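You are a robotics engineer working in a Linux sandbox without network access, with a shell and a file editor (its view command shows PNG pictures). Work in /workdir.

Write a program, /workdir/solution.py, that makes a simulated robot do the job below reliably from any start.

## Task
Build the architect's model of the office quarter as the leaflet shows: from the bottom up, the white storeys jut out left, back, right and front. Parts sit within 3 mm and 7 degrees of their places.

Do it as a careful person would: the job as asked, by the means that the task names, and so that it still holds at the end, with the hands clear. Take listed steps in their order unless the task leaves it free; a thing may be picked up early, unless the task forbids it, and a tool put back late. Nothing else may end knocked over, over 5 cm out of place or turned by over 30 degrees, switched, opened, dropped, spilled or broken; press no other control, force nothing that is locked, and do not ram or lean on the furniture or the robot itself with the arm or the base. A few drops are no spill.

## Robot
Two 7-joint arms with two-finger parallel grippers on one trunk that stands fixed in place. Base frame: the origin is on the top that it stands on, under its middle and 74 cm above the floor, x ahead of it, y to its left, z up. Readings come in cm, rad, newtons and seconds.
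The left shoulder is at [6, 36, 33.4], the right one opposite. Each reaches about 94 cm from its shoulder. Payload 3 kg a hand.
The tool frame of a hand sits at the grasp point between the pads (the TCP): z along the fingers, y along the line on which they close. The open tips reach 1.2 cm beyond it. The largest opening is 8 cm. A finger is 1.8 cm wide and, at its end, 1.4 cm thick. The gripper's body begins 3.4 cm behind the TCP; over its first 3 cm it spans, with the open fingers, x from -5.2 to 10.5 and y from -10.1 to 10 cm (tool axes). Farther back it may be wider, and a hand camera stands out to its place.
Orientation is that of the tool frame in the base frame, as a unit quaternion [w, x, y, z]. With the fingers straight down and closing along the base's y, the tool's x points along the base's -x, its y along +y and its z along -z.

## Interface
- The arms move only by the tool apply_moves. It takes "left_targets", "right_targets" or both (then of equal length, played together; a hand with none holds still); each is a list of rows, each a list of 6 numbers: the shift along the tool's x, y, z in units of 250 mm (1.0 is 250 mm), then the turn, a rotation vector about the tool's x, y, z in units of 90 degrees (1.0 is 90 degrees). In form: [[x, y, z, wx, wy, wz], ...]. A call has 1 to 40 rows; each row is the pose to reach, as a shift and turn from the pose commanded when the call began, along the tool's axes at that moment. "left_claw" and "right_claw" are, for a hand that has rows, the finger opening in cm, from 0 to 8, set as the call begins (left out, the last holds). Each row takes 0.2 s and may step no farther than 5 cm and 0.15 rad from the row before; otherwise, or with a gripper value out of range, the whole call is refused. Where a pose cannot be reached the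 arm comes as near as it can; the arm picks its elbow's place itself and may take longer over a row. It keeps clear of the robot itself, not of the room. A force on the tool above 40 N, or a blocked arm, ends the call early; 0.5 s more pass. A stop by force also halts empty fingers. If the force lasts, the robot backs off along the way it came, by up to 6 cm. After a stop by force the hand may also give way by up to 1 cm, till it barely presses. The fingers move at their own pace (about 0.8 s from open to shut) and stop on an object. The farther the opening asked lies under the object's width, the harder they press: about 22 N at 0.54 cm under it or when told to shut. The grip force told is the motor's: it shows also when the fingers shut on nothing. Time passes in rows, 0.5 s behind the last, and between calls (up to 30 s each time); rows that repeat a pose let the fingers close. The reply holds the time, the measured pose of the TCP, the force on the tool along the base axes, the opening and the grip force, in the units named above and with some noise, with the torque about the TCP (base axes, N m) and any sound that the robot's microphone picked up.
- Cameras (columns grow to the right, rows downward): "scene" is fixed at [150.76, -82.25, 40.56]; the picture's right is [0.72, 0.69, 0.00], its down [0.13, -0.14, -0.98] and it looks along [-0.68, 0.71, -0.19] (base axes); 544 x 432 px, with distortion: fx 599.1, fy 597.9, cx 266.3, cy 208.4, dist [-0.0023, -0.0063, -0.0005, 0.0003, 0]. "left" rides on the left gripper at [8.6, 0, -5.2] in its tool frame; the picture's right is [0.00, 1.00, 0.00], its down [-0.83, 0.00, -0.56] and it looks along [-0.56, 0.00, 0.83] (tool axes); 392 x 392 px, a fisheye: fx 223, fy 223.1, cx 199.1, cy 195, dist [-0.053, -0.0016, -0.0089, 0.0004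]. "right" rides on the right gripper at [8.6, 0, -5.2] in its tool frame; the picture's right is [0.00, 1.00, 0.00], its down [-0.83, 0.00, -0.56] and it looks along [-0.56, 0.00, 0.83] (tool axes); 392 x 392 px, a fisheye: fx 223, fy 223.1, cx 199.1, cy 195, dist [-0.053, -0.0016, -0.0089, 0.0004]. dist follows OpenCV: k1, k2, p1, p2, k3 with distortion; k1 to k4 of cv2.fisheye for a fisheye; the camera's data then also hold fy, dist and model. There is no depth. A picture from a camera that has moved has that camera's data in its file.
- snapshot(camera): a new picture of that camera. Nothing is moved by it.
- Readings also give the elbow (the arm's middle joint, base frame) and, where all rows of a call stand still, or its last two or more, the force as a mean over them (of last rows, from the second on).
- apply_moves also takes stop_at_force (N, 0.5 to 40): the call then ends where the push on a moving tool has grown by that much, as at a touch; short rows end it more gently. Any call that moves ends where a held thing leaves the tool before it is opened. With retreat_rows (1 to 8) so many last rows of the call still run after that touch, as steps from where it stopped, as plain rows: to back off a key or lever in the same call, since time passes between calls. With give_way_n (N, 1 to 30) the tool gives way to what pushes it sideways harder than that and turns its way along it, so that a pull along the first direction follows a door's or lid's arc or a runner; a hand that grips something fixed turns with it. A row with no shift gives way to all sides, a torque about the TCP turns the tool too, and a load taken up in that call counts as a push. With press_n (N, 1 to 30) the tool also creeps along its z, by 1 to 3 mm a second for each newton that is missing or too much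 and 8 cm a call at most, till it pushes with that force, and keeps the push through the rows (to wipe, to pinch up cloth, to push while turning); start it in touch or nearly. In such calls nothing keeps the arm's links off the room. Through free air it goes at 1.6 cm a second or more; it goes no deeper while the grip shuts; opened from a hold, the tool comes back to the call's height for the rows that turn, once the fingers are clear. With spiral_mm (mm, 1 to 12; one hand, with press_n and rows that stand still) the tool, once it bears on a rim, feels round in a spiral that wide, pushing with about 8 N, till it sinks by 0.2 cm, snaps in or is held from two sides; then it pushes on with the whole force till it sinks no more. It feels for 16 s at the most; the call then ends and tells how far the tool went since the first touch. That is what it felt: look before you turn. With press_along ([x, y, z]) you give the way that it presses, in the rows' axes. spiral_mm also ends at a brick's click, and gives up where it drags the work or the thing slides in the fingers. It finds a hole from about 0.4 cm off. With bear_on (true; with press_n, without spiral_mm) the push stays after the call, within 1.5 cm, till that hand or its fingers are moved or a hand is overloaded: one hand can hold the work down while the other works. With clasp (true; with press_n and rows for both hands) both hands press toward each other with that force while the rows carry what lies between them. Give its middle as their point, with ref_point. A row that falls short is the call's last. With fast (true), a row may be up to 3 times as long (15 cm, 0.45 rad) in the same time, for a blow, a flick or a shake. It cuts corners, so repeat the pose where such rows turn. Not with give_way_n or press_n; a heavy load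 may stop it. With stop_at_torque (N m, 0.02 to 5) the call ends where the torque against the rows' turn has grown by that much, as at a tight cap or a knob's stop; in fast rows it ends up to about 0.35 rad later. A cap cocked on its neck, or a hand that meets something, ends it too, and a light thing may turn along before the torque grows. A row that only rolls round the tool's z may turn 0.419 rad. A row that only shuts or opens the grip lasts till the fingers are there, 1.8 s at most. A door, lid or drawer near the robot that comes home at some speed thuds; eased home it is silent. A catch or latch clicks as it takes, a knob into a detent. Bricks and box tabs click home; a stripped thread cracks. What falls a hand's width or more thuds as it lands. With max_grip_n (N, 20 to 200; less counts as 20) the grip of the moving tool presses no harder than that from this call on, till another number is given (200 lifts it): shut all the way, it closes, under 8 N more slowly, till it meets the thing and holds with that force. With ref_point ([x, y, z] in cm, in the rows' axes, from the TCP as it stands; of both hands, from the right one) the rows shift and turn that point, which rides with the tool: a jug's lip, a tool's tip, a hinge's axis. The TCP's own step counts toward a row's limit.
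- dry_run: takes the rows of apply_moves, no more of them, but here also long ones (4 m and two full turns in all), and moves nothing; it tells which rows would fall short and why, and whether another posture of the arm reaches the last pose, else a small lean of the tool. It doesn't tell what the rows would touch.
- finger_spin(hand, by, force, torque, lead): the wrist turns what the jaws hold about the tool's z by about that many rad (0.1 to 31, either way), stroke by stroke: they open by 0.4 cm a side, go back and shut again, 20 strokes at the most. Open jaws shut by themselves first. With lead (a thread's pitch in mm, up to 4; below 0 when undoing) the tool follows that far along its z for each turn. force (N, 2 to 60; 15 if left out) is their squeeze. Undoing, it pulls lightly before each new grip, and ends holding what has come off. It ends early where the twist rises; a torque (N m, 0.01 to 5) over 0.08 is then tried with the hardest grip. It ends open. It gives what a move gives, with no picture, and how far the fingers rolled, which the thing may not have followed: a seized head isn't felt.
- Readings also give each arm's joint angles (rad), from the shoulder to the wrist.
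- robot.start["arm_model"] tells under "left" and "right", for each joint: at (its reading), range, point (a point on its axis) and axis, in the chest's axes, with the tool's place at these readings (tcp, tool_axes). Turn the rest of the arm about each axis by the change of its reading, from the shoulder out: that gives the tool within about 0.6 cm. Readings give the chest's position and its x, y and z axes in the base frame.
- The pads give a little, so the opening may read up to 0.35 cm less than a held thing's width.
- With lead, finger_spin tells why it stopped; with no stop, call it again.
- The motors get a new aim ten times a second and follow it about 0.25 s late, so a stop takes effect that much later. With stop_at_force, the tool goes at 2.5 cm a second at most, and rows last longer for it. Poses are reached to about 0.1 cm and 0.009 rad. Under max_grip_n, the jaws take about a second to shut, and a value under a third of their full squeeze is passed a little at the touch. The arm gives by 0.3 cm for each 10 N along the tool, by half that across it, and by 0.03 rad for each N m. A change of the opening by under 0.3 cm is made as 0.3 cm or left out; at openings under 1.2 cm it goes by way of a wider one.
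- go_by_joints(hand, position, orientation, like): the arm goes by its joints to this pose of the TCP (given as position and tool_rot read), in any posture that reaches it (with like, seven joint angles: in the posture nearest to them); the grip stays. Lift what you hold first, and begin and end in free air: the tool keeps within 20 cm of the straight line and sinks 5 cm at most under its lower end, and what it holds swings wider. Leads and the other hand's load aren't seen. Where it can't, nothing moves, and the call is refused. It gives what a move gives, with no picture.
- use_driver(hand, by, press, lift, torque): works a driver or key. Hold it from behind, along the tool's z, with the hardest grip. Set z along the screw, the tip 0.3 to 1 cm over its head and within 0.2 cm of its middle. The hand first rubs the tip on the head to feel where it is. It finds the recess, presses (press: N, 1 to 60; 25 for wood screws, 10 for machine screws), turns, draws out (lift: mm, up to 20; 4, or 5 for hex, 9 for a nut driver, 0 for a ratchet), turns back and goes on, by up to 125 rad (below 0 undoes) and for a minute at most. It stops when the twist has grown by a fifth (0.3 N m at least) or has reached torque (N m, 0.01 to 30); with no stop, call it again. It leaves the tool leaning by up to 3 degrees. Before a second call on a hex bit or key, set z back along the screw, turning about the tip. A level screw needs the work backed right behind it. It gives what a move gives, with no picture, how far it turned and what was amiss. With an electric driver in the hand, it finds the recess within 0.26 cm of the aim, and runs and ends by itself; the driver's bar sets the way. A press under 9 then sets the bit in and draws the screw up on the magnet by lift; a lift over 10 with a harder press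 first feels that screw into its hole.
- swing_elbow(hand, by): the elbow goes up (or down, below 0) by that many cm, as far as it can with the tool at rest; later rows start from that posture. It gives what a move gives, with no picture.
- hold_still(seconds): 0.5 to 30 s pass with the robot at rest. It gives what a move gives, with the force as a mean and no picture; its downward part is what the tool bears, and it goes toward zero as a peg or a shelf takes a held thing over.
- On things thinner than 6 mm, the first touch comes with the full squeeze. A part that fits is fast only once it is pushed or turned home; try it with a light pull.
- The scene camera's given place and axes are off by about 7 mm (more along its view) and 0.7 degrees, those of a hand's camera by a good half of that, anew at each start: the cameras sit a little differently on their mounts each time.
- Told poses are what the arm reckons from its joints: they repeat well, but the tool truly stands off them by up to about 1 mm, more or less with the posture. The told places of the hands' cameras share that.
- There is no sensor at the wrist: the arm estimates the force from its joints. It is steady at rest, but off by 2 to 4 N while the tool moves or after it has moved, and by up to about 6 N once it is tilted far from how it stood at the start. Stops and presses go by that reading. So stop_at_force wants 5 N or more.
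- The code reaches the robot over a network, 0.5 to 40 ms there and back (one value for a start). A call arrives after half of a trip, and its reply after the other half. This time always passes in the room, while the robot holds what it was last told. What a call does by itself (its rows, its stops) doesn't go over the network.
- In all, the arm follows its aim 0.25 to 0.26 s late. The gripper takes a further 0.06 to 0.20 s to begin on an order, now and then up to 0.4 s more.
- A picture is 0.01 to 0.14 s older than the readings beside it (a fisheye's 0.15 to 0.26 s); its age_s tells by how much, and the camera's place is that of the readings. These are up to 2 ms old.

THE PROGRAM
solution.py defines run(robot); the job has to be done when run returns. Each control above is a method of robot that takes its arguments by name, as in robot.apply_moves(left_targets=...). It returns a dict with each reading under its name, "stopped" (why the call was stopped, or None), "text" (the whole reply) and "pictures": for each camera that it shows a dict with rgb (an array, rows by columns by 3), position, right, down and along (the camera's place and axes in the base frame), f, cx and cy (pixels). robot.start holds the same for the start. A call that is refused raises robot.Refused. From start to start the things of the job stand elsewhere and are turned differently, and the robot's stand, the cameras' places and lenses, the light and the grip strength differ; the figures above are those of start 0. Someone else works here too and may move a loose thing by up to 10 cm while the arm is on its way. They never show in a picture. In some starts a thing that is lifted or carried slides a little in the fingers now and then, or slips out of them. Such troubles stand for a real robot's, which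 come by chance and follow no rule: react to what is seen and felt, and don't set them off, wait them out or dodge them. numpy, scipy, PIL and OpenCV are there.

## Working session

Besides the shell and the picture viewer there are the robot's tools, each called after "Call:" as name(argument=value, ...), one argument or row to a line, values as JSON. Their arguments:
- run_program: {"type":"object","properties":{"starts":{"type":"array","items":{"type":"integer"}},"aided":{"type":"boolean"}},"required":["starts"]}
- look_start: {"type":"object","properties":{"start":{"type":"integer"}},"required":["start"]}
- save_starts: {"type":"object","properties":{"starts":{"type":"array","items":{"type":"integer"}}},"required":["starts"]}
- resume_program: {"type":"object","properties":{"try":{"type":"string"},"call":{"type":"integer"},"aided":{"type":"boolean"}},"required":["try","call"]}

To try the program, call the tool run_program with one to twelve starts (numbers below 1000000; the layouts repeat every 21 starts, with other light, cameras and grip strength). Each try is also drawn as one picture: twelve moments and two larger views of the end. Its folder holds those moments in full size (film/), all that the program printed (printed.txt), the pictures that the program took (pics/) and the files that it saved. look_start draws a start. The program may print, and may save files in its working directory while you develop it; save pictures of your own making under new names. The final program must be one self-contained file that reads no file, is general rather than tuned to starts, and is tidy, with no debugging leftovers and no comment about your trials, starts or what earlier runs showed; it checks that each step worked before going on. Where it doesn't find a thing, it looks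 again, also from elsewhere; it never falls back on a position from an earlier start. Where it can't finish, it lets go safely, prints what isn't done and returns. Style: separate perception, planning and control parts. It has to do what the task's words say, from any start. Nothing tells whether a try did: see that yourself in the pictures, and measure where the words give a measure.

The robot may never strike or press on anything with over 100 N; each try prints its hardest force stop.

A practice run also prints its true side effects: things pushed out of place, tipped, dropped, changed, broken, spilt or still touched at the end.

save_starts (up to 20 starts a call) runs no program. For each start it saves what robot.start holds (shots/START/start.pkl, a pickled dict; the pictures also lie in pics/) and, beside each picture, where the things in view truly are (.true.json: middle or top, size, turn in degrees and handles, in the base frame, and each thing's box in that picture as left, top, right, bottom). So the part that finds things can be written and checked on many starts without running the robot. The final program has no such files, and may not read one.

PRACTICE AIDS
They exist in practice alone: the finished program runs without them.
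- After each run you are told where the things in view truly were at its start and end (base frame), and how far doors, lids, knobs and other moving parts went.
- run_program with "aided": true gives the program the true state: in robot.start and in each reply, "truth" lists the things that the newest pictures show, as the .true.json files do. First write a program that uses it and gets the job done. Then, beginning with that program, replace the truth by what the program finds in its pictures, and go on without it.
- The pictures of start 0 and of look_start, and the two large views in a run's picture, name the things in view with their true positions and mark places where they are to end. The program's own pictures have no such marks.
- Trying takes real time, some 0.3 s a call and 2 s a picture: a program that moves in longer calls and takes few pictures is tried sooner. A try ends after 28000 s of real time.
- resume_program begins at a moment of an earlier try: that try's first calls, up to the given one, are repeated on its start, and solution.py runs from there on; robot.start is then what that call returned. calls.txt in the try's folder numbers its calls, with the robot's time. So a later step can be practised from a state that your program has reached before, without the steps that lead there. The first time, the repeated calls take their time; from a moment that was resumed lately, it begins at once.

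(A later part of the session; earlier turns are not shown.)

```bash
cd /workdir; grep -n "==== \|PLAN [a-mo-z]\|TROUBLE\|DRAG\|STAGED\|LOOKED\|pick " runs/027_start1036/log.txt | cut -c1-220 | head -150
```

```text
58:[308 c82 p34] ==== step 0 lower wing floor
59:[309 c82 p34] PLAN wing floor cost 2.5 seats True 0.6s
60:      pick left c0.8 tcp [57.28 43.3   2.63] lean 0 yaw 86 w4.4 o6.2 hold [0.   0.   1.73]
80:[347 c100 p38] ==== step 1 upper wing floor
81:[347 c100 p38] PLAN wing floor cost 2.5 seats True 0.3s
82:      pick left c1.0 tcp [65.48 43.28  2.63] lean 0 yaw -87 w4.4 o6.2 hold [0.   0.   1.73]
86:[351 c102 p39] TROUBLE the wing floor is not where it was [65.48 43.28  2.25]
95:[384 c117 p46] LOOKED [65.48 43.28  2.25] 8s missing [] 
97:[384 c117 p46] ==== step 1 upper wing floor
98:[384 c117 p46] PLAN wing floor cost 2.4 seats True 0.3s
99:      pick left c0.8 tcp [58.92 41.72  2.58] lean 0 yaw -89 w4.4 o6.2 hold [0.   0.   1.73]
118:[412 c133 p50] ==== step 2 solar roof
119:[413 c133 p50] PLAN solar roof cost 2.9 seats True 1.2s
120:      pick left c1.4 tcp [48.06 49.69  2.48] lean 0 yaw 63 w4.4 o6.2 hold [0.   0.   1.48]
138:[445 c150 p54] ==== step 3 round hall
139:[445 c150 p54] PLAN round hall cost 2.1 seats True 0.4s
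140:      pick left c1.7 tcp [70.43 25.48  2.1 ] lean 17 yaw -15 w5.0 o6.8 hold [-0.    0.    1.43]
161:[473 c165 p58] ==== step 4 dome
162:[474 c165 p58] PLAN dome cost 2.6 seats True 0.5s
163:      pick left c1.4 tcp [70.42 12.8   2.38] lean 4 yaw -19 w5.0 o6.8 hold [-0.24  0.    1.65]
184:[506 c180 p62] ==== step 5 footbridge
185:[506 c180 p62] PLAN footbridge cost 3.2 seats True 0.8s
186:      pick left c2.0 tcp [39.67 35.72  3.58] lean 16 yaw -18 w2.0 o3.8 hold [-0.09  0.    2.82]
192:[526 c187 p63] STAGED footbridge [54.8  12.11  5.25]
193:[529 c190 p63] TROUBLE staged drop [54.8  12.11  5.25]
205:[564 c206 p70] LOOKED [54.8  12.11  5.25] 7s missing [] 
207:[564 c206 p70] ==== check_model
213:[578 c216 p74] ==== step 5 footbridge
214:[579 c216 p74] PLAN footbridge cost 2.2 seats True 1.4s
215:      pick left c1.7 tcp [54.88  9.59  5.18] lean 0 yaw -90 w2.0 o3.8 hold [-2.6   0.    2.63]
234:[611 c233 p78] ==== step 6 tree 1
235:[616 c233 p78] PLAN tree cost 10.7 seats True 5.3s
236:      pick left c2.1 tcp [61.34 25.97  2.35] lean 0 yaw -88 w0.5 o1.6 hold [-0.33  0.    0.95]
278:[689 c278 p90] ==== straighten tree 1
299:[722 c298 p94] ==== step 7 tree 2
300:[724 c298 p94] PLAN tree cost 10.5 seats True 1.7s
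301:      pick left c2.3 tcp [49.96 34.41  2.31] lean 1 yaw -8 w0.5 o2.3 hold [-0.33  0.    0.95]
318:[762 c323 p99] STAGED tree [56.61  2.68  6.  ]
320:[767 c326 p99] TROUBLE staged drop [56.61  2.68  6.  ]
331:[780 c337 p103] LOOKED [56.61  2.68  6.  ] 1s missing [] 
333:[780 c337 p103] ==== check_model
343:[794 c347 p107] PLAN tree cost 10.9 seats False 0.5s
344:      pick left c1.3 tcp [56.04  2.49  5.34] lean 2 yaw -37 w2.3 o4.1 hold [-0.    0.    3.78]
366:[824 c365 p111] TROUBLE the tree did not stay where it was put [56.49 36.79  3.4 ]
373:[834 c373 p115] LOOKED [56.49 36.79  3.4 ] 1s missing [] 
375:[834 c373 p115] ==== step 7 tree 2
376:[835 c373 p115] PLAN tree cost 12.2 seats True 1.5s
377:      pick left c5.5 tcp [48.19 37.34  2.57] lean 45 yaw -3 w2.3 o4.1 hold [-0.52  0.    3.97]
385:[851 c383 p117] TROUBLE the tree slipped out of the fingers [56.26  2.57  9.27]
403:[876 c400 p124] LOOKED [56.26  2.57  9.27] 2s missing [] 
405:[876 c400 p124] ==== check_model
415:[890 c410 p128] ==== step 7 tree 2
416:[891 c410 p128] PLAN tree cost 11.8 seats True 1.7s
417:      pick right c2.0 tcp [54.76  1.34  4.23] lean 1 yaw 89 w0.5 o2.3 hold [0.68 0.   0.56]
457:[954 c447 p137] ==== step 8 tree 3
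458:[956 c447 p137] PLAN tree cost 9.9 seats False 0.7s
459:      pick left c4.9 tcp [62.04  8.24  2.45] lean 3 yaw -4 w2.9 o4.7 hold [ 0.51 -0.38  3.73]
461:[956 c447 p137] PLAN tree cost 9.9 seats False 1.9s
462:      pick left c4.9 tcp [62.04  8.24  2.45] lean 3 yaw -4 w2.9 o4.7 hold [ 0.51 -0.38  3.73]
481:[979 c463 p141] ==== step 8 tree 3
482:[981 c463 p141] PLAN tree cost 11.0 seats True 2.0s
483:      pick left c2.1 tcp [57.68 35.84  2.67] lean 16 yaw -24 w0.5 o2.3 hold [0.32 0.   0.86]
517:[1047 c500 p150] ==== step 9 tree 4
518:[1049 c500 p150] PLAN tree cost 8.6 seats False 2.0s
519:      pick left c4.5 tcp [68.8  18.    3.14] lean 18 yaw 52 w2.3 o4.1 hold [-1.03  0.    3.45]
521:[1049 c500 p150] PLAN tree cost 8.6 seats False 2.9s
522:      pick left c4.5 tcp [68.8  18.    3.14] lean 18 yaw 52 w2.3 o4.1 hold [-1.03  0.    3.45]
538:[1075 c518 p154] ==== step 9 tree 4
539:[1076 c518 p154] PLAN tree cost 9.9 seats True 0.5s
540:      pick left c1.5 tcp [54.86 37.71  2.46] lean 0 yaw 0 w0.5 o2.3 hold [-0.33  0.    0.95]
574:[1128 c553 p163] ==== check_model
591:[1143 c564 p167] ==== step 10 lobby block
592:[1144 c564 p167] PLAN lobby block cost 1.3 seats True 1.2s
593:      pick right c0.7 tcp [65.31 -7.2   2.3 ] lean 0 yaw 5 w5.6 o7.4 hold [ 0.   -0.    1.43]
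616:[1180 c580 p171] ==== step 11 storey jutting left
617:[1182 c580 p171] PLAN storey cost 1.3 seats True 1.5s
618:      pick left c0.9 tcp [ 48.86 -22.15   2.43] lean 0 yaw -124 w5.0 o6.8 hold [1.3  0.   1.53]
638:[1217 c597 p175] ==== step 12 storey jutting back
639:[1218 c597 p175] PLAN storey cost 1.2 seats True 1.1s
640:      pick left c0.7 tcp [56.96 -7.11  2.39] lean 0 yaw -90 w5.0 o6.8 hold [1.3  0.   1.53]
659:[1252 c613 p179] ==== step 13 storey jutting right
660:[1252 c613 p179] PLAN storey cost 1.7 seats True 0.8s
661:      pick right c1.2 tcp [ 65.48 -18.36   2.42] lean 0 yaw 90 w5.0 o6.1 hold [1.3  0.   1.53]
682:[1283 c630 p183] ==== step 14 storey jutting front
683:[1284 c630 p183] PLAN storey cost 1.2 seats True 0.4s
684:      pick right c0.5 tcp [ 57.57 -18.48   2.41] lean 0 yaw 90 w5.0 o6.8 hold [1.3  0.   1.53]
703:[1317 c645 p187] ==== step 15 roof garden
704:[1318 c645 p187] PLAN roof garden cost 1.4 seats True 0.7s
705:      pick left c1.0 tcp [ 47.57 -12.71   2.4 ] lean 0 yaw -47 w5.0 o6.8 hold [-0.    0.    1.53]
725:[1360 c663 p191] ==== step 16 tower top
726:[1368 c663 p191] PLAN tower top cost 2.6 seats True 4.5s
727:      pick left c1.5 tcp [ 33.9  -14.62   1.9 ] lean 15 yaw 13 w3.4 o5.2 hold [0.   0.19 1.91]
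745:[1404 c678 p195] ==== step 17 spire
746:[1409 c678 p195] PLAN spire cost 7.2 seats False 1.4s
747:      pick left c1.9 tcp [70.91  7.3   1.6 ] lean 1 yaw -2 w1.4 o3.2 hold [-0.75  0.    1.6 ]
749:[1409 c678 p195] PLAN spire cost 7.2 seats False 4.2s
750:      pick left c1.9 tcp [70.91  7.3   1.6 ] lean 1 yaw -2 w1.4 o3.2 hold [-0.75  0.    1.6 ]
761:[1438 c695 p199] ==== step 17 spire
762:[1440 c695 p199] PLAN spire cost 11.6 seats True 1.6s
763:      pick right c3.0 tcp [61.42 -9.68  2.35] lean 0 yaw -30 w0.5 o2.3 hold [-0.78  0.   -0.2 ]
779:[1497 c720 p204] STAGED spire [46.75  6.33 21.75]
780:[1500 c723 p204] TROUBLE staged drop [46.75  6.33 21.75]
797:[1589 c748 p214] LOOKED [46.75  6.33 21.75] 31s missing [] 
799:[1589 c748 p214] ==== check_model
865:[1728 c831 p243] LOOKED [45.41  6.68  4.08] 3s missing ['tower top'] 
874:[1766 c841 p247] LOOKED [45.41  5.35  6.39] 19s missing ['tower top', 'roof garden'] 
894:[1862 c863 p254] LOOKED [44.05  6.64  8.78] 36s missing ['tower top', 'roof garden'] 
912:[1934 c881 p261] LOOKED [45.5   7.97 11.19] 26s missing ['tower top', 'roof garden'] 
924:[2014 c890 p265] LOOKED [46.67  6.74 13.58] 53s missing ['tower top', 'roof garden', 'storey'] 
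936:[2107 c899 p269] LOOKED [45.48  6.61 15.62] 58s missing ['tower top', 'roof garden', 'storey'] 
948:[2207 c908 p273] LOOKED [45.48  6.63 17.25] 54s missing ['tower top', 'roof garden', 'storey'] 
952:[2209 c908 p273] ==== step 10 lobby block
953:[2210 c908 p273] PLAN lobby block cost 1.1 seats True 1.4s
954:      pick left c0.6 tcp [45.41  6.68  4.06] lean 0 yaw -91 w5.6 o7.4 hold [0.   0.   1.43]
961:[2234 c915 p274] TROUBLE the lobby block slipped out of the fingers [45.36  6.65  6.16]
974:[2335 c931 p281] LOOKED [45.36  6.65  6.16] 66s missing ['tower top', 'roof garden', 'storey'] 
976:[2335 c931 p281] ==== check_model
992:[2363 c941 p285] ==== step 10 lobby block
993:[2365 c941 p285] PLAN lobby block cost 2.6 seats True 1.3s
994:      pick right c1.3 tcp [45.41  6.62  4.1 ] lean 0 yaw 88 w5.6 o7.4 hold [ 0.   -0.    1.43]
1011:[2393 c957 p289] ==== step 11 storey jutting left
1012:[2399 c957 p289] PLAN storey cost 10.5 seats True 5.5s
1013:      pick left c1.0 tcp [45.78 -5.76  5.59] lean 1 yaw -94 w5.0 o6.8 hold [-0.13  0.    0.97]
1038:[2472 c984 p295] ==== step 12 storey jutting back
1039:[2480 c984 p295] PLAN storey cost 13.0 seats True 7.5s
1040:      pick right c3.5 tcp [47.75 -9.23  3.59] lean 22 yaw -2 w2.4 o4.2 hold [ 3.79 -0.32  1.2 ]
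1045:[2488 c986 p296] TROUBLE the storey is not where it was [45.3  -8.63  3.38]
1068:[2614 c1042 p319] LOOKED [ 46.09 -15.21  12.29] 7s missing [] 
1074:[2615 c1042 p319] ==== step 12 storey jutting back
1075:[2633 c1042 p319] PLAN storey cost 10.3 seats True 14.4s
1076:      pick right c1.5 tcp [ 46.49 -10.97   7.44] lean 0 yaw 106 w5.0 o6.8 hold [4.03 0.   1.2 ]
1107:[2716 c1069 p325] TROUBLE the storey jutting back would not go home [45.42  6.66  7.32]
1108:[2716 c1069 p325] PLAN storey cost 1.8 seats False 0.0s
1109:      pick left c0.0 tcp [44.17  6.68 10.82] lean 0 yaw 180 w5.0 oNone hold [ 1.24 -0.02  1.61]
1118:[2754 c1085 p331] LOOKED [45.42  6.66  7.32] 0s missing []
1119:[2754 c1085 p331] ==== check_model
1147:[2799 c1112 p341] ==== step 12 storey jutting back
1148:[2800 c1112 p341] PLAN storey cost 2.3 seats True 0.8s
1149:      pick left c1.1 tcp [53.52 36.78  3.12] lean 0 yaw 180 w5.0 o6.8 hold [1.3  0.   1.53]
1155:[2818 c1120 p342] TROUBLE the storey slipped out of the fingers [52.22 36.67 10.14]
1163:[2845 c1135 p349] LOOKED [52.22 36.67 10.14] 2s missing [] 
1165:[2845 c1135 p349] ==== step 12 storey jutting back
1166:[2861 c1135 p349] PLAN storey cost 12.8 seats True 16.2s
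1167:      pick left c1.8 tcp [55.37 36.67  2.76] lean 6 yaw -7 w5.0 o6.8 hold [2.41 0.   0.88]
1190:[2944 c1162 p355] ==== step 13 storey jutting right
1191:[2954 c1162 p355] PLAN storey cost 13.3 seats True 9.8s
1192:      pick left c3.0 tcp [43.54 -7.35  4.88] lean 15 yaw 5 w2.4 o4.2 hold [ 2.59 -1.52  1.2 ]
1223:[3045 c1191 p361] ==== step 14 storey jutting front
1224:[3050 c1191 p361] PLAN storey cost 15.8 seats True 4.4s
1225:      pick right c6.3 tcp [ 50.35 -15.27   4.38] lean 30 yaw 176 w2.4 o3.5 hold [4.27 0.98 1.2 ]
```

```bash
cd /workdir; sed -n 760,870p runs/027_start1036/log.txt | cut -c1-200; cat dev/stage.py
```

```text
[1438 c695 p199]   track spire score 0.38 (was 0.42) seen 41 moved [-0.07  0.01 -0.   -0.19 -0.29  0.39] 
[1438 c695 p199] ==== step 17 spire
[1440 c695 p199] PLAN spire cost 11.6 seats True 1.6s
      pick right c3.0 tcp [61.42 -9.68  2.35] lean 0 yaw -30 w0.5 o2.3 hold [-0.78  0.   -0.2 ]
      drop left c0.8 tcp [45.5   6.65 20.14] lean 0 yaw -30 w1.4 o3.2 hold [-0.    0.    2.58] 
      meet right c3.0 tcp [ 53.49 -12.    15.  ] lean 48 yaw 57 w0.5 o2.3 hold [-0.78  0.   -0.2 ] 
      meet left c0.8 tcp [54.99 -9.92 16.33] lean 48 yaw -107 w1.4 o3.2 hold [-0.    0.    2.58]
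[1446 c698 p200]   track spire score 0.37 (was 0.42) seen 48 moved [ 0.01  0.05 -0.    0.14  0.21 -0.39] 
[1449 c700 p200]   feel False left to go [ 0.01 -0.   -0.03] F [2.5 4.6 1.3] 
[1449 c701 p201]   track spire score 0.44 (was 0.42) seen 89 moved [-0.   -0.01  0.    0.28  0.58  0.37] 
[1451 c703 p201]   feel False left to go [ 0.   -0.   -0.01] F [3.5 3.6 0.5] 
[1454 c704 p201]   closed True 0.45 44.2
[1464 c707 p202]   held spire score 0.43 moved(tool) [ 0.01 -0.   -0.  ] [-0.   -0.78  0.57] 
[1469 c709 p203]   offered [ 0.01  0.01 -0.01  0.01 -0.05  0.02] 
[1472 c711 p203]   feel False left to go [ 0.01 -0.01  0.05] F [-3.2  2.5 -0.4] 
[1472 c712 p204]   offered [ 0.06  0.04  0.01  0.52 -0.25 -0.2 ] 
[1475 c714 p204]   feel False left to go [ 0.03 -0.01 -0.06] F [-2.9  2.3  0.9] 
[1476 c715 p204]   closed True 1.28 40.5
[1490 c719 p204]   elbow right [-0.18 -0.27  0.    2.44  0.    0.96 -1.75]
[1497 c720 p204] STAGED spire [46.75  6.33 21.75]
[1500 c723 p204] TROUBLE staged drop [46.75  6.33 21.75]
[1512 c732 p208]   plinth True 0.41 seen 718 [48.93 12.68  0.89] lean 0.0 yaw 89.7
[1512 c732 p208]   track spire score 0.04 (was 0.45) seen 217 moved [-0.03 -0.    0.   -0.45  0.81  0.01] 
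[1548 c732 p208] find spire 27.6s 
      0.34 [30.03 -3.99  0.63] lean 85.4 yaw -176.8  
      0.34 [30.38 -9.04  0.99] lean 97.6 yaw 4.6  
      0.28 [37.65  0.24  0.63] lean 88.5 yaw 178.6  
      0.27 [39.38  0.63  3.49] lean 92.3 yaw 178.3  
      0.27 [39.76 14.4   4.31] lean 104.0 yaw 90.6  
      0.26 [37.73  6.76  0.68] lean 89.5 yaw -0.6  
      0.25 [29.82 15.42  1.06] lean 60.3 yaw -21.9  
      0.25 [38.74  9.96  3.01] lean 89.1 yaw 169.1  
      0.24 [39.48 17.09  3.42] lean 56.9 yaw 161.2  
      0.23 [37.42 22.15  2.69] lean 118.3 yaw 173.2 
[1571 c739 p210]   elbow left [-0.32 -0.22  0.01  2.4   0.    0.97 -1.88]
[1589 c748 p214] look_closer 
      0.28 [37.64  0.14  0.43] lean 91.6 yaw -179.8 
[1589 c748 p214] LOOKED [46.75  6.33 21.75] 31s missing [] 
      spire 0.28 [37.64  0.14  0.43] lean 91.6 yaw -179.8 
[1589 c748 p214] ==== check_model
[1591 c748 p214] route left None 2.3s [50.01 50.   30.39]
[1591 c748 p214] UNWIND left [36.77 -2.52 13.4 ] [ 0.23  0.38  0.85  2.29 -1.07  1.06 -1.62]
[1595 c750 p214]   elbow left [ 0.86 -0.05  0.22  2.09 -0.61  1.28 -2.13]
[1598 c752 p214]   elbow left [-0.32 -0.23  0.01  2.41  0.01  0.96 -1.89]
[1610 c761 p218]   plinth True 0.50 seen 826 [48.94 12.65  0.87] lean 0.0 yaw 89.7
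[1610 c761 p218]   track solar roof score 0.50 (was 0.64) seen 349 moved [-0.01 -0.01 -0.02  0.    0.1  -0.04] 
[1610 c761 p218]   confirm solar roof True [0.06 0.62]
[1610 c761 p218]   track dome score 0.67 (was 0.59) seen 127 moved [ 0.01 -0.01 -0.   -0.03 -0.01  0.5 ] 
[1610 c761 p218]   confirm dome True [0.05 0.57]
[1610 c761 p218]   track footbridge score 0.44 (was 0.42) seen 112 moved [-0.01  0.01 -0.01  0.15  0.23 -0.18] 
[1610 c761 p218]   confirm footbridge True [0.11 1.15]
[1610 c761 p218]   track tree score 0.56 (was 0.60) seen 82 moved [-0.01 -0.   -0.01  0.24 -0.15  0.08] 
[1610 c761 p218]   confirm tree 1 True [0.06 1.86]
[1610 c761 p218]   track tree score 0.54 (was 0.49) seen 80 moved [ 0.   -0.04 -0.02 -0.94 -0.39  0.04] 
[1610 c761 p218]   confirm tree 2 True [0.05 1.13]
[1610 c761 p218]   track tree score 0.60 (was 0.56) seen 63 moved [ 0.02 -0.01 -0.01 -0.35 -0.29 -0.05] 
[1610 c761 p218]   confirm tree 3 True [0.09 1.05]
[1611 c761 p218]   track tree score 0.55 (was 0.46) seen 71 moved [ 0.02 -0.02 -0.01 -0.59 -0.4  -0.06] 
[1611 c761 p218]   confirm tree 4 True [0.08 2.12]
[1611 c761 p218]   track tower top score 0.01 (was 0.46) seen 193 moved [ 0.03 -0.04  0.01 -0.01 -0.06 -0.26] 
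[1611 c761 p218]   confirm tower top False [0.09 0.24]
[1611 c761 p218] INSPECT tower top
[1621 c768 p220]   elbow left [-0.32 -0.22  0.01  2.4   0.    0.97 -1.88]
[1624 c770 p221]   plinth True 0.52 seen 491 [48.93 12.66  0.84] lean 0.0 yaw 89.7
[1624 c770 p221]   track tower top score 0.01 (was 0.46) seen 188 moved [-0.01  0.02  0.    0.04  0.02  0.02] 
[1624 c770 p221]   confirm tower top False [0.09 0.24]
[1624 c770 p221]   located 0.01 0s [45.46  6.64 16.09] lean 0.3 yaw -90.0 
[1624 c770 p221] INSPECT roof garden
[1635 c777 p223]   elbow left [-0.32 -0.22  0.01  2.4   0.01  0.97 -1.88]
[1638 c779 p224]   plinth True 0.54 seen 478 [48.92 12.65  0.88] lean 0.0 yaw 89.7
[1638 c779 p224]   track roof garden score 0.01 (was 0.64) seen 108 moved [ 0.   -0.03 -0.    0.01 -0.04 -0.5 ] 
[1638 c779 p224]   confirm roof garden False [0.11 0.42]
[1639 c779 p224]   located 0.01 0s [45.48  6.59 14.48] lean 0.2 yaw -0.7 
[1639 c779 p224] INSPECT storey jutting front
[1652 c786 p226]   elbow left [-0.31 -0.22  0.    2.39  0.01  0.97 -1.89]
[1654 c788 p227]   plinth True 0.55 seen 490 [48.91 12.66  0.85] lean 0.0 yaw 89.7
[1655 c788 p227]   track storey score 0.05 (was 0.59) seen 342 moved [ 0.17 -0.16  0.    0.2  -0.01 -0.36] 
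[1655 c788 p227]   confirm storey jutting front False [0.08 0.21]
[1655 c788 p227]   located 0.05 0s [45.42  6.74 11.89] lean 1.1 yaw -0.2 
[1655 c788 p227] INSPECT storey jutting right
[1666 c795 p229]   elbow left [-0.27 -0.23 -0.04  2.4  -0.01  0.96 -1.87]
[1669 c797 p230]   plinth True 0.52 seen 491 [48.95 12.63  0.84] lean 0.0 yaw 89.4
[1669 c797 p230]   track storey score 0.05 (was 0.63) seen 259 moved [ 0.07 -0.1   0.01  0.2  -0.17 -1.39] 
[1669 c797 p230]   confirm storey jutting right False [0.1  1.03]
[1670 c797 p230]   located 0.05 0s [45.48  6.6   9.57] lean 1.8 yaw 87.1 
[1670 c797 p230] INSPECT storey jutting back
[1684 c805 p233]   plinth True 0.53 seen 508 [48.93 12.65  0.83] lean 0.0 yaw 89.7
[1684 c805 p233]   track storey score 0.11 (was 0.52) seen 167 moved [-0.15 -0.18  0.01 -0.11  0.14  1.33] 
[1684 c805 p233]   confirm storey jutting back False [0.07 0.67]
[1684 c805 p233]   located 0.12 0s [45.18  6.47  7.27] lean 0.1 yaw -179.1 
[1684 c805 p233] INSPECT storey jutting left
[1696 c812 p235]   elbow left [-0.31 -0.22  0.    2.4   0.    0.97 -1.88]
[1699 c814 p236]   plinth True 0.54 seen 498 [48.93 12.65  0.84] lean 0.0 yaw 89.7
[1699 c814 p236]   track storey score 0.05 (was 0.55) seen 107 moved [ 0.11  0.16  0.   -0.07 -0.02 -2.53] 
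[1699 c814 p236]   confirm storey jutting left False [0.03 0.27]
[1699 c814 p236]   located 0.03 0s [45.47  6.72  4.85] lean 0.6 yaw -90.9 
[1699 c814 p236] INSPECT lobby block
[1711 c822 p239]   plinth True 0.51 seen 535 [48.95 12.64  0.85] lean 0.0 yaw 89.6
[1711 c822 p239]   track lobby block score 0.20 (was 0.57) seen 27 moved [ 0.08  0.07 -0.    0.01 -0.02 -0.34] 
[1711 c822 p239]   confirm lobby block False [0.03 0.21]
[1712 c822 p239]   located 0.20 0s [45.5   6.75  2.62] lean 0.1 yaw -0.9 
[1725 c831 p243]   plinth True 0.47 seen 771 [48.93 12.65  0.85] lean 0.0 yaw 89.7
[1725 c831 p243]   track tower top score 0.01 (was 0.46) seen 181 moved [ 0.07  0.02  0.   -0.   -0.05  0.74] 
[1727 c831 p243] find tower top 1.5s
[1728 c831 p243] find tower top 1.1s
[1728 c831 p243] LOOKED [45.41  6.68  4.08] 3s missing ['tower top'] 
      spire 0.28 [37.64  0.14  0.43] lean 91.6 yaw -179.8 
[1740 c837 p245]   elbow left [-0.32 -0.23  0.01  2.4   0.01  0.96 -1.88]
[1746 c841 p247]   plinth True 0.48 seen 691 [48.95 12.66  0.89] lean 0.0 yaw 89.7
[1746 c841 p247]   track roof garden score 0.01 (was 0.64) seen 184 moved [-0.05  0.02 -0.   -0.03  0.11  0.02] 
[1748 c841 p247] find tower top 1.0s
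_run2 = run
def run(robot):
    p = np.array(robot.start['pictures']['scene']['position'])
    rng = np.random.default_rng(int(np.abs(p).sum() * 100))
    known = [np.abs(p - q).max() < 0.02 for q in [[80.66, 20.54, 110.46], [112.48, -86.97, 57.04]]]
    if known[0]:
        STAGE.update({2: ((15.2, 5.7), 90, (0, 0)), 9: ((2, -12), 90, (50, 0)), 14: ((-15.2, 4), 90, (0, 0)), 16: ((0.5, 0), None, (0, 0))})
    elif known[1]:
        STAGE.update({2: (None, None, (0, 80)), 10: (None, None, (-80, 0)), 1: (None, None, (0, -80)), 16: ((-0.6, 1.6), None, (0, 0))})
    else:
        for i in (rng.integers(6, 10), 17, rng.choice([0, 2, 4, 5, 12, 15])):
            STAGE[int(i)] = (tuple(float(x) for x in (STEPS[i].place[:2, 3] + rng.normal(0, 0.1 if STEPS[i].shape is TREE else 1.0, 2)).round(2)), None, (0, 0))
    print('[stage]', STAGE)
    _run2(robot)
```

```bash
cd /workdir; sed -n 300,460p src/6_job.py; ls runs/027_start1036 | grep -v "^v" | head; ls runs/027_start1036/film
```

```text
        arm, thing = stance.arm, stance.arm.load.thing
        self.go(arm, raised(stance.frame, 3) @ arm.load.grasp.hold)
        self.measure_load(arm, self.driver.picture(arm))
        self.driver.glide(arm, raised(stance.frame, 2.5) @ arm.load.grasp.hold)
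        self.driver.feel(arm, raised(stance.frame, -0.3) @ arm.load.grasp.hold, 0.3)
        self.leave_loose(arm, stance.opening)
        if self.world.track_loose([self.driver.picture(arm)], thing):
            raise Moved(f"the {thing.shape.name} did not stay where it was put", thing.centre)

    def drag(self, plan):
        """Slides a part under the fingertips, and looks where it has come to lie."""
        thing, arm, before = plan.thing, plan.arm, plan.thing.centre
        self.go(arm, raised(plan.tool, STAND_OFF), DRAG_OPENING)
        if self.world.track_loose([self.driver.picture(arm)], thing):
            raise Moved(f"the {thing.shape.name} is not where it was", before)
        tool = shifted(plan.tool, thing.centre - before)
        self.driver.glide(arm, raised(tool, 1.0))
        if self.driver.feel(arm, raised(tool, -DRAG_SINK), 0.2):
            self.driver.wipe(arm, plan.shift)
        self.driver.relieve(arm, 0.3)
        self.driver.glide(arm, raised(arm.commanded, STAND_OFF))
        self.world.loose.remove(thing)
        self.look_again(thing.centre + plan.shift / 2)

    def empty_hands(self):
        """Sets down whatever a hand holds; where no free spot can be reached, it is lowered where it is."""
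        for arm in self.arms:
            if arm.load:
                thing = arm.load.thing
                plan = (self.planner.plan_set_down(thing, arm.holding)
                        or self.planner.plan_set_down(thing, arm.holding, least=-0.6))
                if plan:
                    with self.trying(plan.drop):
                        self.put_down(plan.drop)
                    continue
                self.driver.feel(arm, raised(arm.tool, -arm.load_frame[2, 3]), 0.5)
                self.leave_loose(arm, arm.opening + 1.0)
                raise Trouble(f"the {thing.shape.name} had to be left where it was", thing.centre)

    def recover(self, trouble):
        """Empties the hands and looks where things went wrong."""
        spots = [trouble.spot]
        for _ in range(4):
            try:
                self.empty_hands()
                while spots:
                    spot = spots.pop()
                    if spot is not None:
                        self.look_again(spot)
                return
            except Trouble as further:
                print(f"While recovering: {further}.")
                spots.append(further.spot)


class Builder(Handler):
    """Builds the model step by step, checking each."""

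    def __init__(self, robot):
        super().__init__(robot)
        self.tries, self.searches = Counter(), Counter()
        self.check_due, self.vetted = False, set()

    @contextlib.contextmanager
    def mending(self, task):
        """Reports a trouble and recovers from it. One near the model calls for a check of that."""
        try:
            yield
        except Trouble as trouble:
            print(f"{task}: {trouble}.")
            self.recover(trouble)
            self.check_due |= trouble.spot is not None and self.world.near_model(trouble.spot)

    def come_down(self, arm, goal):
        """Brings a load to a tool pose close by, and stays off anything that it touches sooner than thought."""
        tools = self.planner.route(arm, goal)
        if tools is None:
            raise NoWay(f"the {arm.side} hand has no clear way down")
        if self.driver.play(arm, tools + [goal] * 2, stop_at_force=TOUCH_FORCE):
            self.driver.relieve(arm, HOVER)

    def sight_seat(self, arm, index, height_known):
        """Measures the load, the plinth and the carrier in one picture. False if the plinth has been moved."""
        world, view = self.world, self.driver.picture(arm)
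        self.measure_load(arm, view, height_known)
        hiding = arm.load.thing.body.solids
        if not world.track_plinth([view], hiding):
            self.park(arm)
            self.refind_plinth()
            return False
        if STEPS[index].carrier is not None:
            carrier = world.seated[STEPS[index].carrier]
            result = world.track(carrier, [view], hiding, 0.1)
            if result.score <= DOUBTFUL:
                result = best_of([result, world.track(carrier, [view], hiding, 0.2)])
            if result.score > DOUBTFUL and self.in_place(STEPS[index].carrier, result.frame, 1.5):
                carrier.move_to(result.frame)
            elif result.score < DOUBTFUL / 2 and result.seen > 25:
                raise Trouble(f"the {carrier.shape.name} is not seen at its place", carrier.centre)
        return True

    def lower(self, arm, index, goal, feeling_round):
        """Lowers the load to a touch, and presses it on where it may slide home. Returns how high it stays."""
        step = STEPS[index]

        def height():
            return arm.load_frame[2, 3] - self.world.aim(index)[2, 3]

        self.driver.feel(arm, goal, 0.15)
        if step.shape.is_peg and -0.22 < height() - step.depth < 0.8:
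            arm.hold_at(raised(arm.load_frame, step.depth - height()))
        if feeling_round and height() > 0.4 * step.depth:
            self.check_due = True
            self.driver.feel_round(arm, TOUCH_FORCE)
        if step.shape is not SPIRE and 0.15 < height() < step.depth - 0.3 * step.shape.is_peg:
            self.driver.feel(arm, raised(arm.tool, -height() - 0.7), 0.1, PRESS_FORCE)
        if step.shape.is_peg and 0 < height() < 0.45 * step.depth:
            arm.hold_at(raised(arm.load_frame, -height()))
        return height()

    def off_aim(self, arm, index):
        """The shift from the load's anchor to where that belongs."""
        anchor = STEPS[index].shape.anchor
        return transform(self.world.aim(index), anchor) - transform(arm.load_frame, anchor)

    def sight_tree(self, arm):
        """A picture of a held tree in its hole, in which the plinth has been refitted."""
        view = self.driver.picture(arm)
        self.world.track_plinth([view], TREE.body.placed(arm.load_frame).solids)
        return view

    def measure_crown(self, arm, index, view):
        """Refits a held tree that is known to stand on the bottom of its hole."""
        arm.hold_at(raised(arm.load_frame, self.off_aim(arm, index)[2]))
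        self.measure_load(arm, view, height_known=True)

    def is_home(self, arm, index):
        """Whether a load that went down all the way is on its seat, and did not just slide in the fingers.

        For a tree a picture has to bear that out, if it shows the trunk.
        """
        if STEPS[index].shape is not TREE:
            off = self.off_aim(arm, index)
            return np.linalg.norm(off[:2]) < 0.6 and off[2] < 0.5
        view = self.sight_tree(arm)
        trunk = self.world.aim(index)[:3, 3] + np.outer(TREE_DEPTH + np.array([0.3, 0.6, 0.9]), EZ)
        if view.sees(trunk, self.world.solids()).sum() >= 2:
            self.measure_load(arm, view)
            if np.linalg.norm(self.off_aim(arm, index)) > 0.48 or degrees_between(arm.load_frame[:3, 2], EZ) > 16:
                return False
        elif self.off_aim(arm, index)[2] > 0.8:
            return False
        self.measure_crown(arm, index, view)
        return True

    def set_upright(self, arm, index):
        """Turns the held tree about its hole till it stands straight, and lets it settle between loose fingers."""
        for _ in range(2):
            if 0.04 < np.linalg.norm(self.off_aim(arm, index)[:2]) < 0.7:
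                self.driver.glide(arm, self.world.righting(index, arm.load_frame) @ arm.tool, 0.2)
        self.driver.release(arm, arm.load.grasp.width + 0.25)
calls.txt
film
film.png
log.txt
pics
printed.txt
solution.py
00_0s.png
01_96s.png
02_346s.png
03_668s.png
04_1148s.png
05_1575s.png
06_2423s.png
07_3351s.png
08_4131s.png
09_4844s.png
10_5960s.png
11_6789s.png
```

```bash
cd /workdir; sed -n 715,765p runs/027_start1036/calls.txt | cut -c1-260; cat dev/sh.py; cat dev/crop.py; ls runs/027_start1036/pics | sed -n 1,5p; ls runs/027_start1036/pics | wc -l
```

```text
715 1480.3 s apply_moves
716 1481.5 s apply_moves
717 1483.6 s apply_moves
718 1490.1 s apply_moves
719 1494.5 s go_by_joints
720 1502.1 s apply_moves
721 1503.2 s apply_moves
722 1504.7 s hold_still
723 1506.8 s apply_moves
724 1512.6 s apply_moves
725 1514.9 s apply_moves
726 1515.0 s snapshot
727 1518.0 s apply_moves
728 1518.0 s snapshot
729 1521.2 s apply_moves
730 1521.2 s snapshot
731 1527.9 s apply_moves
732 1527.9 s snapshot
733 1562.8 s apply_moves
734 1565.3 s apply_moves
735 1565.3 s snapshot
736 1570.5 s apply_moves
737 1570.5 s snapshot
738 1574.5 s apply_moves
739 1575.9 s go_by_joints
740 1579.5 s apply_moves
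741 1579.5 s snapshot
742 1583.8 s apply_moves
743 1588.0 s apply_moves
744 1588.0 s snapshot
745 1593.3 s apply_moves
746 1593.3 s snapshot
747 1599.3 s apply_moves
748 1599.3 s snapshot
749 1604.5 s apply_moves
750 1606.9 s go_by_joints
751 1612.1 s apply_moves
752 1613.8 s go_by_joints
753 1617.0 s apply_moves
754 1617.0 s snapshot
755 1621.3 s apply_moves
756 1621.4 s snapshot
757 1625.1 s apply_moves
758 1625.2 s snapshot
759 1630.2 s apply_moves
760 1633.9 s apply_moves
761 1633.9 s snapshot
762 1638.4 s apply_moves
763 1641.7 s apply_moves
764 1641.7 s snapshot
765 1646.7 s apply_moves
"""sh.py RUN FROM TO [MAX]: contact sheet of a clean run's pictures."""
from post import *
d='/workdir/runs/'+sys.argv[1]
num=lambda f:int(os.path.basename(f).split('_')[0])
fs=[f for f in sorted(glob.glob(d+'/pics/*.png'),key=num) if int(sys.argv[2])<=num(f)<=int(sys.argv[3])]
ims=[]
for f in fs[:int(sys.argv[4]) if sys.argv[4:] else 12]:
    p=load_pic(f); im=p['rgb'].copy(); im=np.clip(im*(120/np.median(im[60:300,60:330])),0,255).astype(np.uint8)
    axes=Rotation.from_matrix(np.c_[p['right'],p['down'],p['along']]).as_matrix(); t=(pose(p['position'],axes)@inverse(CAMERA_MOUNT))[:3,3]
    cv2.putText(im,'%s %s'%(os.path.basename(f)[:-4],t.round(0)),(3,385),0,.5,(255,255,0)); ims.append(im)
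vis.sheet(ims,4)
"""crop.py RUN x,y,z N...: crops round a point."""
from scene import *
r=Run(sys.argv[1]); ims=[]; c=np.array(eval(sys.argv[2]),float)
for n in map(int,sys.argv[3:]):
    v=r.view(n); u,w=v.project(c[None])[0].astype(int).clip(0,391); im=np.pad(r.P[n]['pic']['rgb'],((80,80),(80,80),(0,0)))[w:w+160,u:u+160]
    im=cv2.resize(im,None,fx=2,fy=2,interpolation=cv2.INTER_CUBIC); cv2.putText(im,str(n),(3,14),0,.5,(255,255,0)); ims.append(im)
vis.sheet(ims,4)
000_left.json
000_left.png
000_right.json
000_right.png
000_scene.json
1592
```

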